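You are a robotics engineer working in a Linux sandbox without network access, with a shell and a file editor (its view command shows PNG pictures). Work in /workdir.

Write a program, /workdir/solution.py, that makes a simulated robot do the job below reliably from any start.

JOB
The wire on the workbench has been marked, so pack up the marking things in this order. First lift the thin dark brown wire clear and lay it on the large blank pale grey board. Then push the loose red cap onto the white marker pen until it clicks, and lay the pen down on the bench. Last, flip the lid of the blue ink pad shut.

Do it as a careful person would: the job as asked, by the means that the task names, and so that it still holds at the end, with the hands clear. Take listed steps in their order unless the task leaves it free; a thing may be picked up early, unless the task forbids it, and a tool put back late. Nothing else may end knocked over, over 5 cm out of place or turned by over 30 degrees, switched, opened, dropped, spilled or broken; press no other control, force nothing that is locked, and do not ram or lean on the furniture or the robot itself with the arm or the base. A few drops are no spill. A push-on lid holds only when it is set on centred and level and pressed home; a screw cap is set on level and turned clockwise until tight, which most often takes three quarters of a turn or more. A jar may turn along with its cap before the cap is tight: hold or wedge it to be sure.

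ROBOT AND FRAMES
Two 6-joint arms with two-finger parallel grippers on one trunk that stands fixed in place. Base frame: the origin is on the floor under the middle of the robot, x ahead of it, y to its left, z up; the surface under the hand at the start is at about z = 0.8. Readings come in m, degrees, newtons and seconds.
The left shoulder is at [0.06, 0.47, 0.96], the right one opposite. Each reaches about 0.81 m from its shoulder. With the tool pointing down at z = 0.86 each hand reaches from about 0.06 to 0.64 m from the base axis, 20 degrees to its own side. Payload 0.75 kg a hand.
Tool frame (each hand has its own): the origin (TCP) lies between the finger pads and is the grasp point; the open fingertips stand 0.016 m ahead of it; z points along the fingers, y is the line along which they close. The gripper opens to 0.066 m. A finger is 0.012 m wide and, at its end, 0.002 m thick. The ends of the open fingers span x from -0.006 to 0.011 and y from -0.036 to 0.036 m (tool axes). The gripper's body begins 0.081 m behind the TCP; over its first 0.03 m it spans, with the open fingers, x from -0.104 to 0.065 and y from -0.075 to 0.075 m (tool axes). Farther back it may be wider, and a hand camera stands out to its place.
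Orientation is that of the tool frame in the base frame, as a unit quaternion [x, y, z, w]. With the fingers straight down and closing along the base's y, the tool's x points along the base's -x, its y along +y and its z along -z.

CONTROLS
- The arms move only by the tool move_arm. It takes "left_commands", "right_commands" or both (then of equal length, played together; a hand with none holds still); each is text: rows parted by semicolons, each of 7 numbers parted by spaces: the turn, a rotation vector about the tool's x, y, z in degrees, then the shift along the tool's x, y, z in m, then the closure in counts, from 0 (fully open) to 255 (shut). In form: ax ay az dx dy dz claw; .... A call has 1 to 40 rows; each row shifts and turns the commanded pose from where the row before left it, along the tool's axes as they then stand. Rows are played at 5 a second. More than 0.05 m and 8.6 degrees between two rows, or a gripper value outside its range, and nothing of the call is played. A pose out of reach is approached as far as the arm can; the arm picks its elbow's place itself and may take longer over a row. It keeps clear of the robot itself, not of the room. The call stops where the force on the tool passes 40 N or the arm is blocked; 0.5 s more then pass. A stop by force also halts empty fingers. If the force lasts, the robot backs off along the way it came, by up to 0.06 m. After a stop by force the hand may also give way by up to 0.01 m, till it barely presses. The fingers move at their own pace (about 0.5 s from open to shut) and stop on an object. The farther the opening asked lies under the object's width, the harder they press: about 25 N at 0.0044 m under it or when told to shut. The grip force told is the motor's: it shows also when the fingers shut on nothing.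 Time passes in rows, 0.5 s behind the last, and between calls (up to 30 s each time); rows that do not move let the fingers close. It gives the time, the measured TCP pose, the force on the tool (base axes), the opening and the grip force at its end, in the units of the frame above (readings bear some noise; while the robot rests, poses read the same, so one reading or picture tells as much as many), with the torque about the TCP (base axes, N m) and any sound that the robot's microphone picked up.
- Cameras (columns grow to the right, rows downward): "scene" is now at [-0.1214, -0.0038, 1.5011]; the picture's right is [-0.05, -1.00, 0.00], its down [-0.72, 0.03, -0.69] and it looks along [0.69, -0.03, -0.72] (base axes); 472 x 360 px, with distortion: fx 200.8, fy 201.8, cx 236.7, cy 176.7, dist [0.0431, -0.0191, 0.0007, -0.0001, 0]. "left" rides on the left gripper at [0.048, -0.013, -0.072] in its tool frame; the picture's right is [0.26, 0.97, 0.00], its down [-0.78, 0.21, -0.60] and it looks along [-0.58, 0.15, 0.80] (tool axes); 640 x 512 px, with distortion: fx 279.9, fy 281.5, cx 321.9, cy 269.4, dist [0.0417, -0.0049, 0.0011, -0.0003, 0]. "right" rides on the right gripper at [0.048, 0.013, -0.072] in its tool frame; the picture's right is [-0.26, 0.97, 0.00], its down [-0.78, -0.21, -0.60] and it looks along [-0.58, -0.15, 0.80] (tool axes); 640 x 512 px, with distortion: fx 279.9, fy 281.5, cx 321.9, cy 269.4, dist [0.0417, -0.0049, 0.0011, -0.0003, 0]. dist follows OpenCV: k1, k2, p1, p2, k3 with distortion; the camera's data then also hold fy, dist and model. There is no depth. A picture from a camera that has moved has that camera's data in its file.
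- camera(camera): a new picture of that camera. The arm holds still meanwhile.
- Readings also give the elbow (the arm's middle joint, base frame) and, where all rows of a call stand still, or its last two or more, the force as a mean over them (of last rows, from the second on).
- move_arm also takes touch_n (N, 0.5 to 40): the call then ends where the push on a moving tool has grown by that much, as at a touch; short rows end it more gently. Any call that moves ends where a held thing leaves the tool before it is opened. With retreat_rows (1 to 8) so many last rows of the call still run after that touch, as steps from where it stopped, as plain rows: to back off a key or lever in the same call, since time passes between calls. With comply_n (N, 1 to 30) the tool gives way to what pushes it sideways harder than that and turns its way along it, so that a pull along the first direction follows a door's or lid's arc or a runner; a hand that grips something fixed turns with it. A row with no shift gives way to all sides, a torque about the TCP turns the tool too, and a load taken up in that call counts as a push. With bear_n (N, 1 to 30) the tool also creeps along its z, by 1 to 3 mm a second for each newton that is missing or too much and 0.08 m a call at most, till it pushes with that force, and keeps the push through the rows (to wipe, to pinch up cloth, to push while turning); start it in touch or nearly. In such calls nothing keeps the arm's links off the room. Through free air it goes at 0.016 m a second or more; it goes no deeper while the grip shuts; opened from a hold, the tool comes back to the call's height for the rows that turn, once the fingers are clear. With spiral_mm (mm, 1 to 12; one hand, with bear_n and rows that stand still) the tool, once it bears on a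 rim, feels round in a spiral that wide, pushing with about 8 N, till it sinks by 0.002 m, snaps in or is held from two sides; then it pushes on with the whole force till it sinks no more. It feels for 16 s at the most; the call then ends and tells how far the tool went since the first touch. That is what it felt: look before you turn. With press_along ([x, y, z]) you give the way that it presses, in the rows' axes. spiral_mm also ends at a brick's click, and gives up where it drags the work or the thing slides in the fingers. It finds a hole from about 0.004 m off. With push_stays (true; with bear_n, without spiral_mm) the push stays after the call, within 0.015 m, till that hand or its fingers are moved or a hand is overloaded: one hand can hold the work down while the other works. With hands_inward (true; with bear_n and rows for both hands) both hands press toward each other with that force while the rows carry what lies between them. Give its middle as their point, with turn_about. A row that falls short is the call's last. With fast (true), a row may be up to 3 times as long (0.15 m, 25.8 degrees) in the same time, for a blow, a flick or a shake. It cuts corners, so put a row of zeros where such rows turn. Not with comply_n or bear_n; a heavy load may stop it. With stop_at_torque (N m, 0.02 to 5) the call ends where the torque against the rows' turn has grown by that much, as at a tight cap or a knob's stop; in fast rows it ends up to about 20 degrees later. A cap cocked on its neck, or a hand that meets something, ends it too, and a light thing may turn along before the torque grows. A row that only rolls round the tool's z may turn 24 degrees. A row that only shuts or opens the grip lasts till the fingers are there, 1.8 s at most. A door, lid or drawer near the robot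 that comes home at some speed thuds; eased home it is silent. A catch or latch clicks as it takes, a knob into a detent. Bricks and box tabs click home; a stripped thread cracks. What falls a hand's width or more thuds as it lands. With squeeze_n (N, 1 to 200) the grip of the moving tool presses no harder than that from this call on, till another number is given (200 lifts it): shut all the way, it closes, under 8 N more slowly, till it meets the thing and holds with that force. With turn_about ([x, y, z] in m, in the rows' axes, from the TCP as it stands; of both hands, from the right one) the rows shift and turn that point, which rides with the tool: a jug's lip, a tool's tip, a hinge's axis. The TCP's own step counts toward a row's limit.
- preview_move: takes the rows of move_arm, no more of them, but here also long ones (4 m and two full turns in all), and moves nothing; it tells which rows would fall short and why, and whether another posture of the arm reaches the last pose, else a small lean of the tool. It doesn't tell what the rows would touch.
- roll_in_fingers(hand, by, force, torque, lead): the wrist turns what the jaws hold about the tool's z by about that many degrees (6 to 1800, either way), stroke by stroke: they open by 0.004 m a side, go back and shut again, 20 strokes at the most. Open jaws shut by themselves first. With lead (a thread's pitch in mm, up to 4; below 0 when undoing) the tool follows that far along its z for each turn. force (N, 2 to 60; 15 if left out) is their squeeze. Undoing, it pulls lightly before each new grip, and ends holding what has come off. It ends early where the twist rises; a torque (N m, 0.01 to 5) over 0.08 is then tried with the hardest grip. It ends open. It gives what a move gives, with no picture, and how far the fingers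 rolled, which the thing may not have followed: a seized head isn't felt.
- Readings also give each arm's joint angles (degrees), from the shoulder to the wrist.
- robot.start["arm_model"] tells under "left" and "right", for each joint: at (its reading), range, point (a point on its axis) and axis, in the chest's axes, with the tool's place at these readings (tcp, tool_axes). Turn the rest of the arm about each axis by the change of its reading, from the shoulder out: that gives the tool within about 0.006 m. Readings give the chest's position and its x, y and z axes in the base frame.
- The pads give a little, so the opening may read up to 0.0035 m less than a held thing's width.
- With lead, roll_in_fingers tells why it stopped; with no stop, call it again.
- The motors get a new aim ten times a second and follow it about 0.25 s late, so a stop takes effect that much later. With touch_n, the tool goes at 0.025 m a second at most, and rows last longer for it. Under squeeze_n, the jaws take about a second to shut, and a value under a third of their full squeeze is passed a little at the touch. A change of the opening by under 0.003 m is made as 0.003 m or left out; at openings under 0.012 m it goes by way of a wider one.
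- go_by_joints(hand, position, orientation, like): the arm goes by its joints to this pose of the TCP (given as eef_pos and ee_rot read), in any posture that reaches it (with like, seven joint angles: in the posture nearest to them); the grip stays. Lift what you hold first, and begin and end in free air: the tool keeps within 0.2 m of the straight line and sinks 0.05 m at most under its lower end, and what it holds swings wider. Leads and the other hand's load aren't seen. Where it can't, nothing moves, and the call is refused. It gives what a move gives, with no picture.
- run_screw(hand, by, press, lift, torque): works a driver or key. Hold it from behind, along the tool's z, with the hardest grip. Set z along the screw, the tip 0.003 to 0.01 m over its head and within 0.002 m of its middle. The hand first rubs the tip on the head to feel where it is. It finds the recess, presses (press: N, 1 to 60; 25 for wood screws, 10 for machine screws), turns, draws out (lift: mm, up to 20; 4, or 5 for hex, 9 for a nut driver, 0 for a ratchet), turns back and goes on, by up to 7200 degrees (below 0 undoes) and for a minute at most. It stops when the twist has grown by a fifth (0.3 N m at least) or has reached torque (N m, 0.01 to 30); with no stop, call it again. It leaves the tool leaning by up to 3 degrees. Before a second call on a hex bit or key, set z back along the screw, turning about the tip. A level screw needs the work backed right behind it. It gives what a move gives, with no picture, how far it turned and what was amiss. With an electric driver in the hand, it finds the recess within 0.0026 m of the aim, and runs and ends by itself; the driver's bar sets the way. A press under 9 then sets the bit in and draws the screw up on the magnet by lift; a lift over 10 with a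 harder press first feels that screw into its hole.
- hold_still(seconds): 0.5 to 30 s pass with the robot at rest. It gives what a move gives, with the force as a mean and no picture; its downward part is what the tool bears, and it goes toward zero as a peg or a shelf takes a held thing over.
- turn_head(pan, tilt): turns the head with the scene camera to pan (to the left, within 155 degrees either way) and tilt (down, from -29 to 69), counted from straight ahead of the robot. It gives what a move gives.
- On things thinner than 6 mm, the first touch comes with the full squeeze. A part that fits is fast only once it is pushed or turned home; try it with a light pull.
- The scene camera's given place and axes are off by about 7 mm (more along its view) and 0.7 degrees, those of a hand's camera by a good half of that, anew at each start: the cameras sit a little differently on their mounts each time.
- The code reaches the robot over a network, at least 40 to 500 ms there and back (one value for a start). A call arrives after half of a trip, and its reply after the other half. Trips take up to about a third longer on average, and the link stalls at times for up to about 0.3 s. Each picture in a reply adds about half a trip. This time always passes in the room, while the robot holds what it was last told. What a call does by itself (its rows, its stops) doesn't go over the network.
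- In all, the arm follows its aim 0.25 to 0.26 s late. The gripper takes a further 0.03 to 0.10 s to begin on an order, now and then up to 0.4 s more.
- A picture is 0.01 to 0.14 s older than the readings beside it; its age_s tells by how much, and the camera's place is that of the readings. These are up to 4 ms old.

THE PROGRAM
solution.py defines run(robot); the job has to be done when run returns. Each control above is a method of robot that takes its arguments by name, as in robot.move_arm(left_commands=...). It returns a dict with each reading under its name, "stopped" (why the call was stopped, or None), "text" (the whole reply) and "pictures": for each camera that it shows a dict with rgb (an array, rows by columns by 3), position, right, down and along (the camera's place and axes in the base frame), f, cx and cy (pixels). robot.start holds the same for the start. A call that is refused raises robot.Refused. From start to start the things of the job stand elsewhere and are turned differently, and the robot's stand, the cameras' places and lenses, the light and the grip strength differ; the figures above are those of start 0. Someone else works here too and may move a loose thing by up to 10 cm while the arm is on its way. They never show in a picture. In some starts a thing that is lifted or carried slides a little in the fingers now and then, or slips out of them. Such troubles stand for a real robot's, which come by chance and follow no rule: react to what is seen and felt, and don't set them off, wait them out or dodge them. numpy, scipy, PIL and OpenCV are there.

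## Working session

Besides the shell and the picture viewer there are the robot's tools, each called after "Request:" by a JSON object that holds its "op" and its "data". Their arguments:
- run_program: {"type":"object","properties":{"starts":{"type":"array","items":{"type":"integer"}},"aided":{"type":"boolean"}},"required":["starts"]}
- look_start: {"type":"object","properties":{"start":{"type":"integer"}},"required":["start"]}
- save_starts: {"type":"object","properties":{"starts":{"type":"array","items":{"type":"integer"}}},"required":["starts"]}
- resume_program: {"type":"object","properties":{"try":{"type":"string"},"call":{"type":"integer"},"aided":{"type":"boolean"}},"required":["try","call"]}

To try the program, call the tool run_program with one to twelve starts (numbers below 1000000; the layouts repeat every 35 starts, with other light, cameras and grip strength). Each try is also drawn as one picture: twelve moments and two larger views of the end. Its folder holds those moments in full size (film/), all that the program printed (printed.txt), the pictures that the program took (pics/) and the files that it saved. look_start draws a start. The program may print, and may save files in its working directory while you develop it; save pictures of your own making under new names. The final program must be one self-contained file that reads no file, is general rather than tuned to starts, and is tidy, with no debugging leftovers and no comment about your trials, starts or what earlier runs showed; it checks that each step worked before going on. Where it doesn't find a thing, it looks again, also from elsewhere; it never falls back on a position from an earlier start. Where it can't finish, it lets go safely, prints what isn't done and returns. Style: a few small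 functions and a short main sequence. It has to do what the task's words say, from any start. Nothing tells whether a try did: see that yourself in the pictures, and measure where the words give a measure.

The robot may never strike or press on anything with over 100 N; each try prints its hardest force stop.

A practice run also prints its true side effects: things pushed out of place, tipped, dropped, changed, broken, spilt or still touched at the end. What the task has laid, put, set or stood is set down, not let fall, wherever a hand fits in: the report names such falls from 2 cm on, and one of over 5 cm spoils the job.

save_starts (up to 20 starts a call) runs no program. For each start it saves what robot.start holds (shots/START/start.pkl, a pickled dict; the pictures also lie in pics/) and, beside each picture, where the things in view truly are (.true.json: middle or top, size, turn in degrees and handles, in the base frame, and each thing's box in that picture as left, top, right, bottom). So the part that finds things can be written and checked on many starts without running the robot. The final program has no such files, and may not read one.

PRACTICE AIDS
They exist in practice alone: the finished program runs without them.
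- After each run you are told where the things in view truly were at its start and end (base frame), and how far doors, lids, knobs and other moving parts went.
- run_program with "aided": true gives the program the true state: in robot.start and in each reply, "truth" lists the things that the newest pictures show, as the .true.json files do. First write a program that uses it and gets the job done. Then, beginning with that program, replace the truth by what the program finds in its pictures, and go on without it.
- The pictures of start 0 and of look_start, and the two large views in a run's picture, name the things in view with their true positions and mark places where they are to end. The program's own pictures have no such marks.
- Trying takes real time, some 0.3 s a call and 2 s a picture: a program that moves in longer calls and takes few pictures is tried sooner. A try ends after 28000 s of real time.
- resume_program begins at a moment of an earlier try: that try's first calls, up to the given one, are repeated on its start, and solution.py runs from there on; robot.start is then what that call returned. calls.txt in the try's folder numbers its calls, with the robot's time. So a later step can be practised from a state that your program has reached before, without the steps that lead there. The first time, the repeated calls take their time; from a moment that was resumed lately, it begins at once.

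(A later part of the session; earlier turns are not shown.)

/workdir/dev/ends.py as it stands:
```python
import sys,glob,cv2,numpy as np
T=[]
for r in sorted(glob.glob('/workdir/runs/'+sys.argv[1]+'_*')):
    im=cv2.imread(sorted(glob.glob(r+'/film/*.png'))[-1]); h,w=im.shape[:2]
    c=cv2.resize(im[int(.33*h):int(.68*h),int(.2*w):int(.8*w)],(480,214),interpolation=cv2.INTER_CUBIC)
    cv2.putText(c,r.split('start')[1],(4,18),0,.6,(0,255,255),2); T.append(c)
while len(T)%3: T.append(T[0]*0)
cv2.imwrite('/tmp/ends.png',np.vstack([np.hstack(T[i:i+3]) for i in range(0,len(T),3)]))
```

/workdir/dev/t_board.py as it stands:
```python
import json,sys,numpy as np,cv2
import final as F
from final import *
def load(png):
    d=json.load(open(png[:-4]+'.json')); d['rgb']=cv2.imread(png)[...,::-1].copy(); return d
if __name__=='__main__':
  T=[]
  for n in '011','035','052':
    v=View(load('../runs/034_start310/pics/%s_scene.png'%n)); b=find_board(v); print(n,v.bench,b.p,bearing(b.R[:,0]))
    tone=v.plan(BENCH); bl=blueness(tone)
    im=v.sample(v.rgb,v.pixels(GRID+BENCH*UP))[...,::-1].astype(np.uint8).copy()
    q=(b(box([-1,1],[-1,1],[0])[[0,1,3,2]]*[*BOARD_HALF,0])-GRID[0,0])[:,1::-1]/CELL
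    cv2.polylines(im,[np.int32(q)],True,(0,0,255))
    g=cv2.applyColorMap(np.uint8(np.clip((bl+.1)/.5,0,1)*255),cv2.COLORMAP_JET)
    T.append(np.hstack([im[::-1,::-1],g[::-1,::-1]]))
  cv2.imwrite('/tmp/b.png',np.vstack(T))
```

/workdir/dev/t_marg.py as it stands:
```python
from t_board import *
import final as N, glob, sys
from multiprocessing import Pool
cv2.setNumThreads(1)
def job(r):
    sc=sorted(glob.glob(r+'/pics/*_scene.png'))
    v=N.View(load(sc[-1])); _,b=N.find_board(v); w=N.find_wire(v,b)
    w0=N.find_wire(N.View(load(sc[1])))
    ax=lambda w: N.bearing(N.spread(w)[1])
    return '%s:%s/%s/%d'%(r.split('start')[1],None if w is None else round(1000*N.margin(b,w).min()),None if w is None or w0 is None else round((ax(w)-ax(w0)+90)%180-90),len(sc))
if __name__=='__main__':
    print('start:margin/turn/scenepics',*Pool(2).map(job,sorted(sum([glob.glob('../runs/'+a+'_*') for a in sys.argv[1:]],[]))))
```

```bash
cd /workdir; python3 dev/ends.py 067; (cd dev; python3 t_marg.py 067); for f in runs/067_*/printed.txt; do [ -s $f ] && echo $f && cat $f; done; cmp solution.py dev/final.py && cmp solution.py runs/067_start419/solution.py && echo same
```

```text
start:margin/turn/scenepics 408:44/31/10 409:42/-43/10 410:53/57/10 411:57/85/10 412:27/-76/10 413:39/None/10 414:48/-14/10 415:52/18/10 416:53/-34/10 417:68/-28/10 418:41/-21/10 419:44/-77/10
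same
```

View /tmp/ends.png

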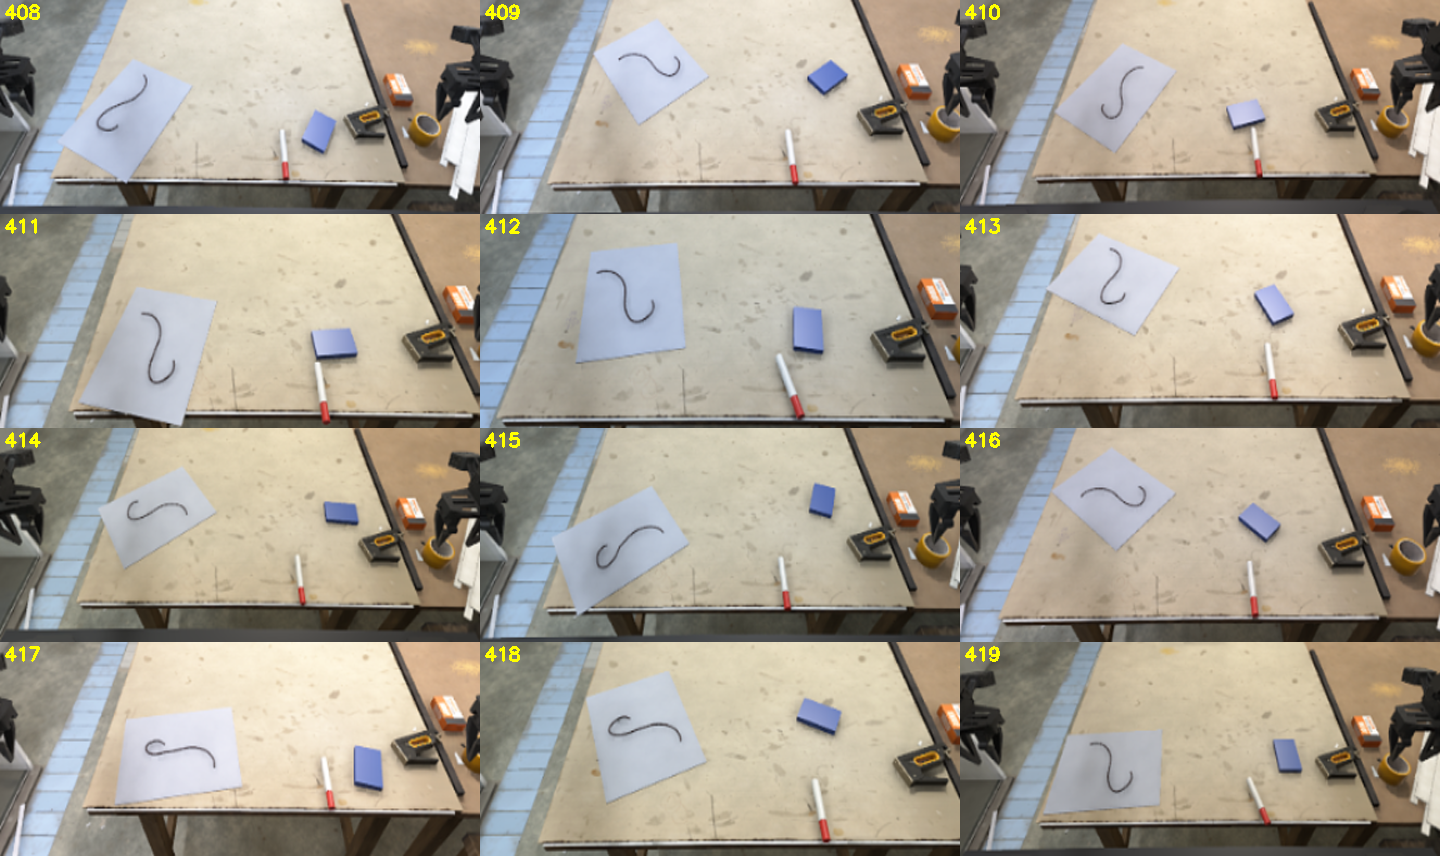

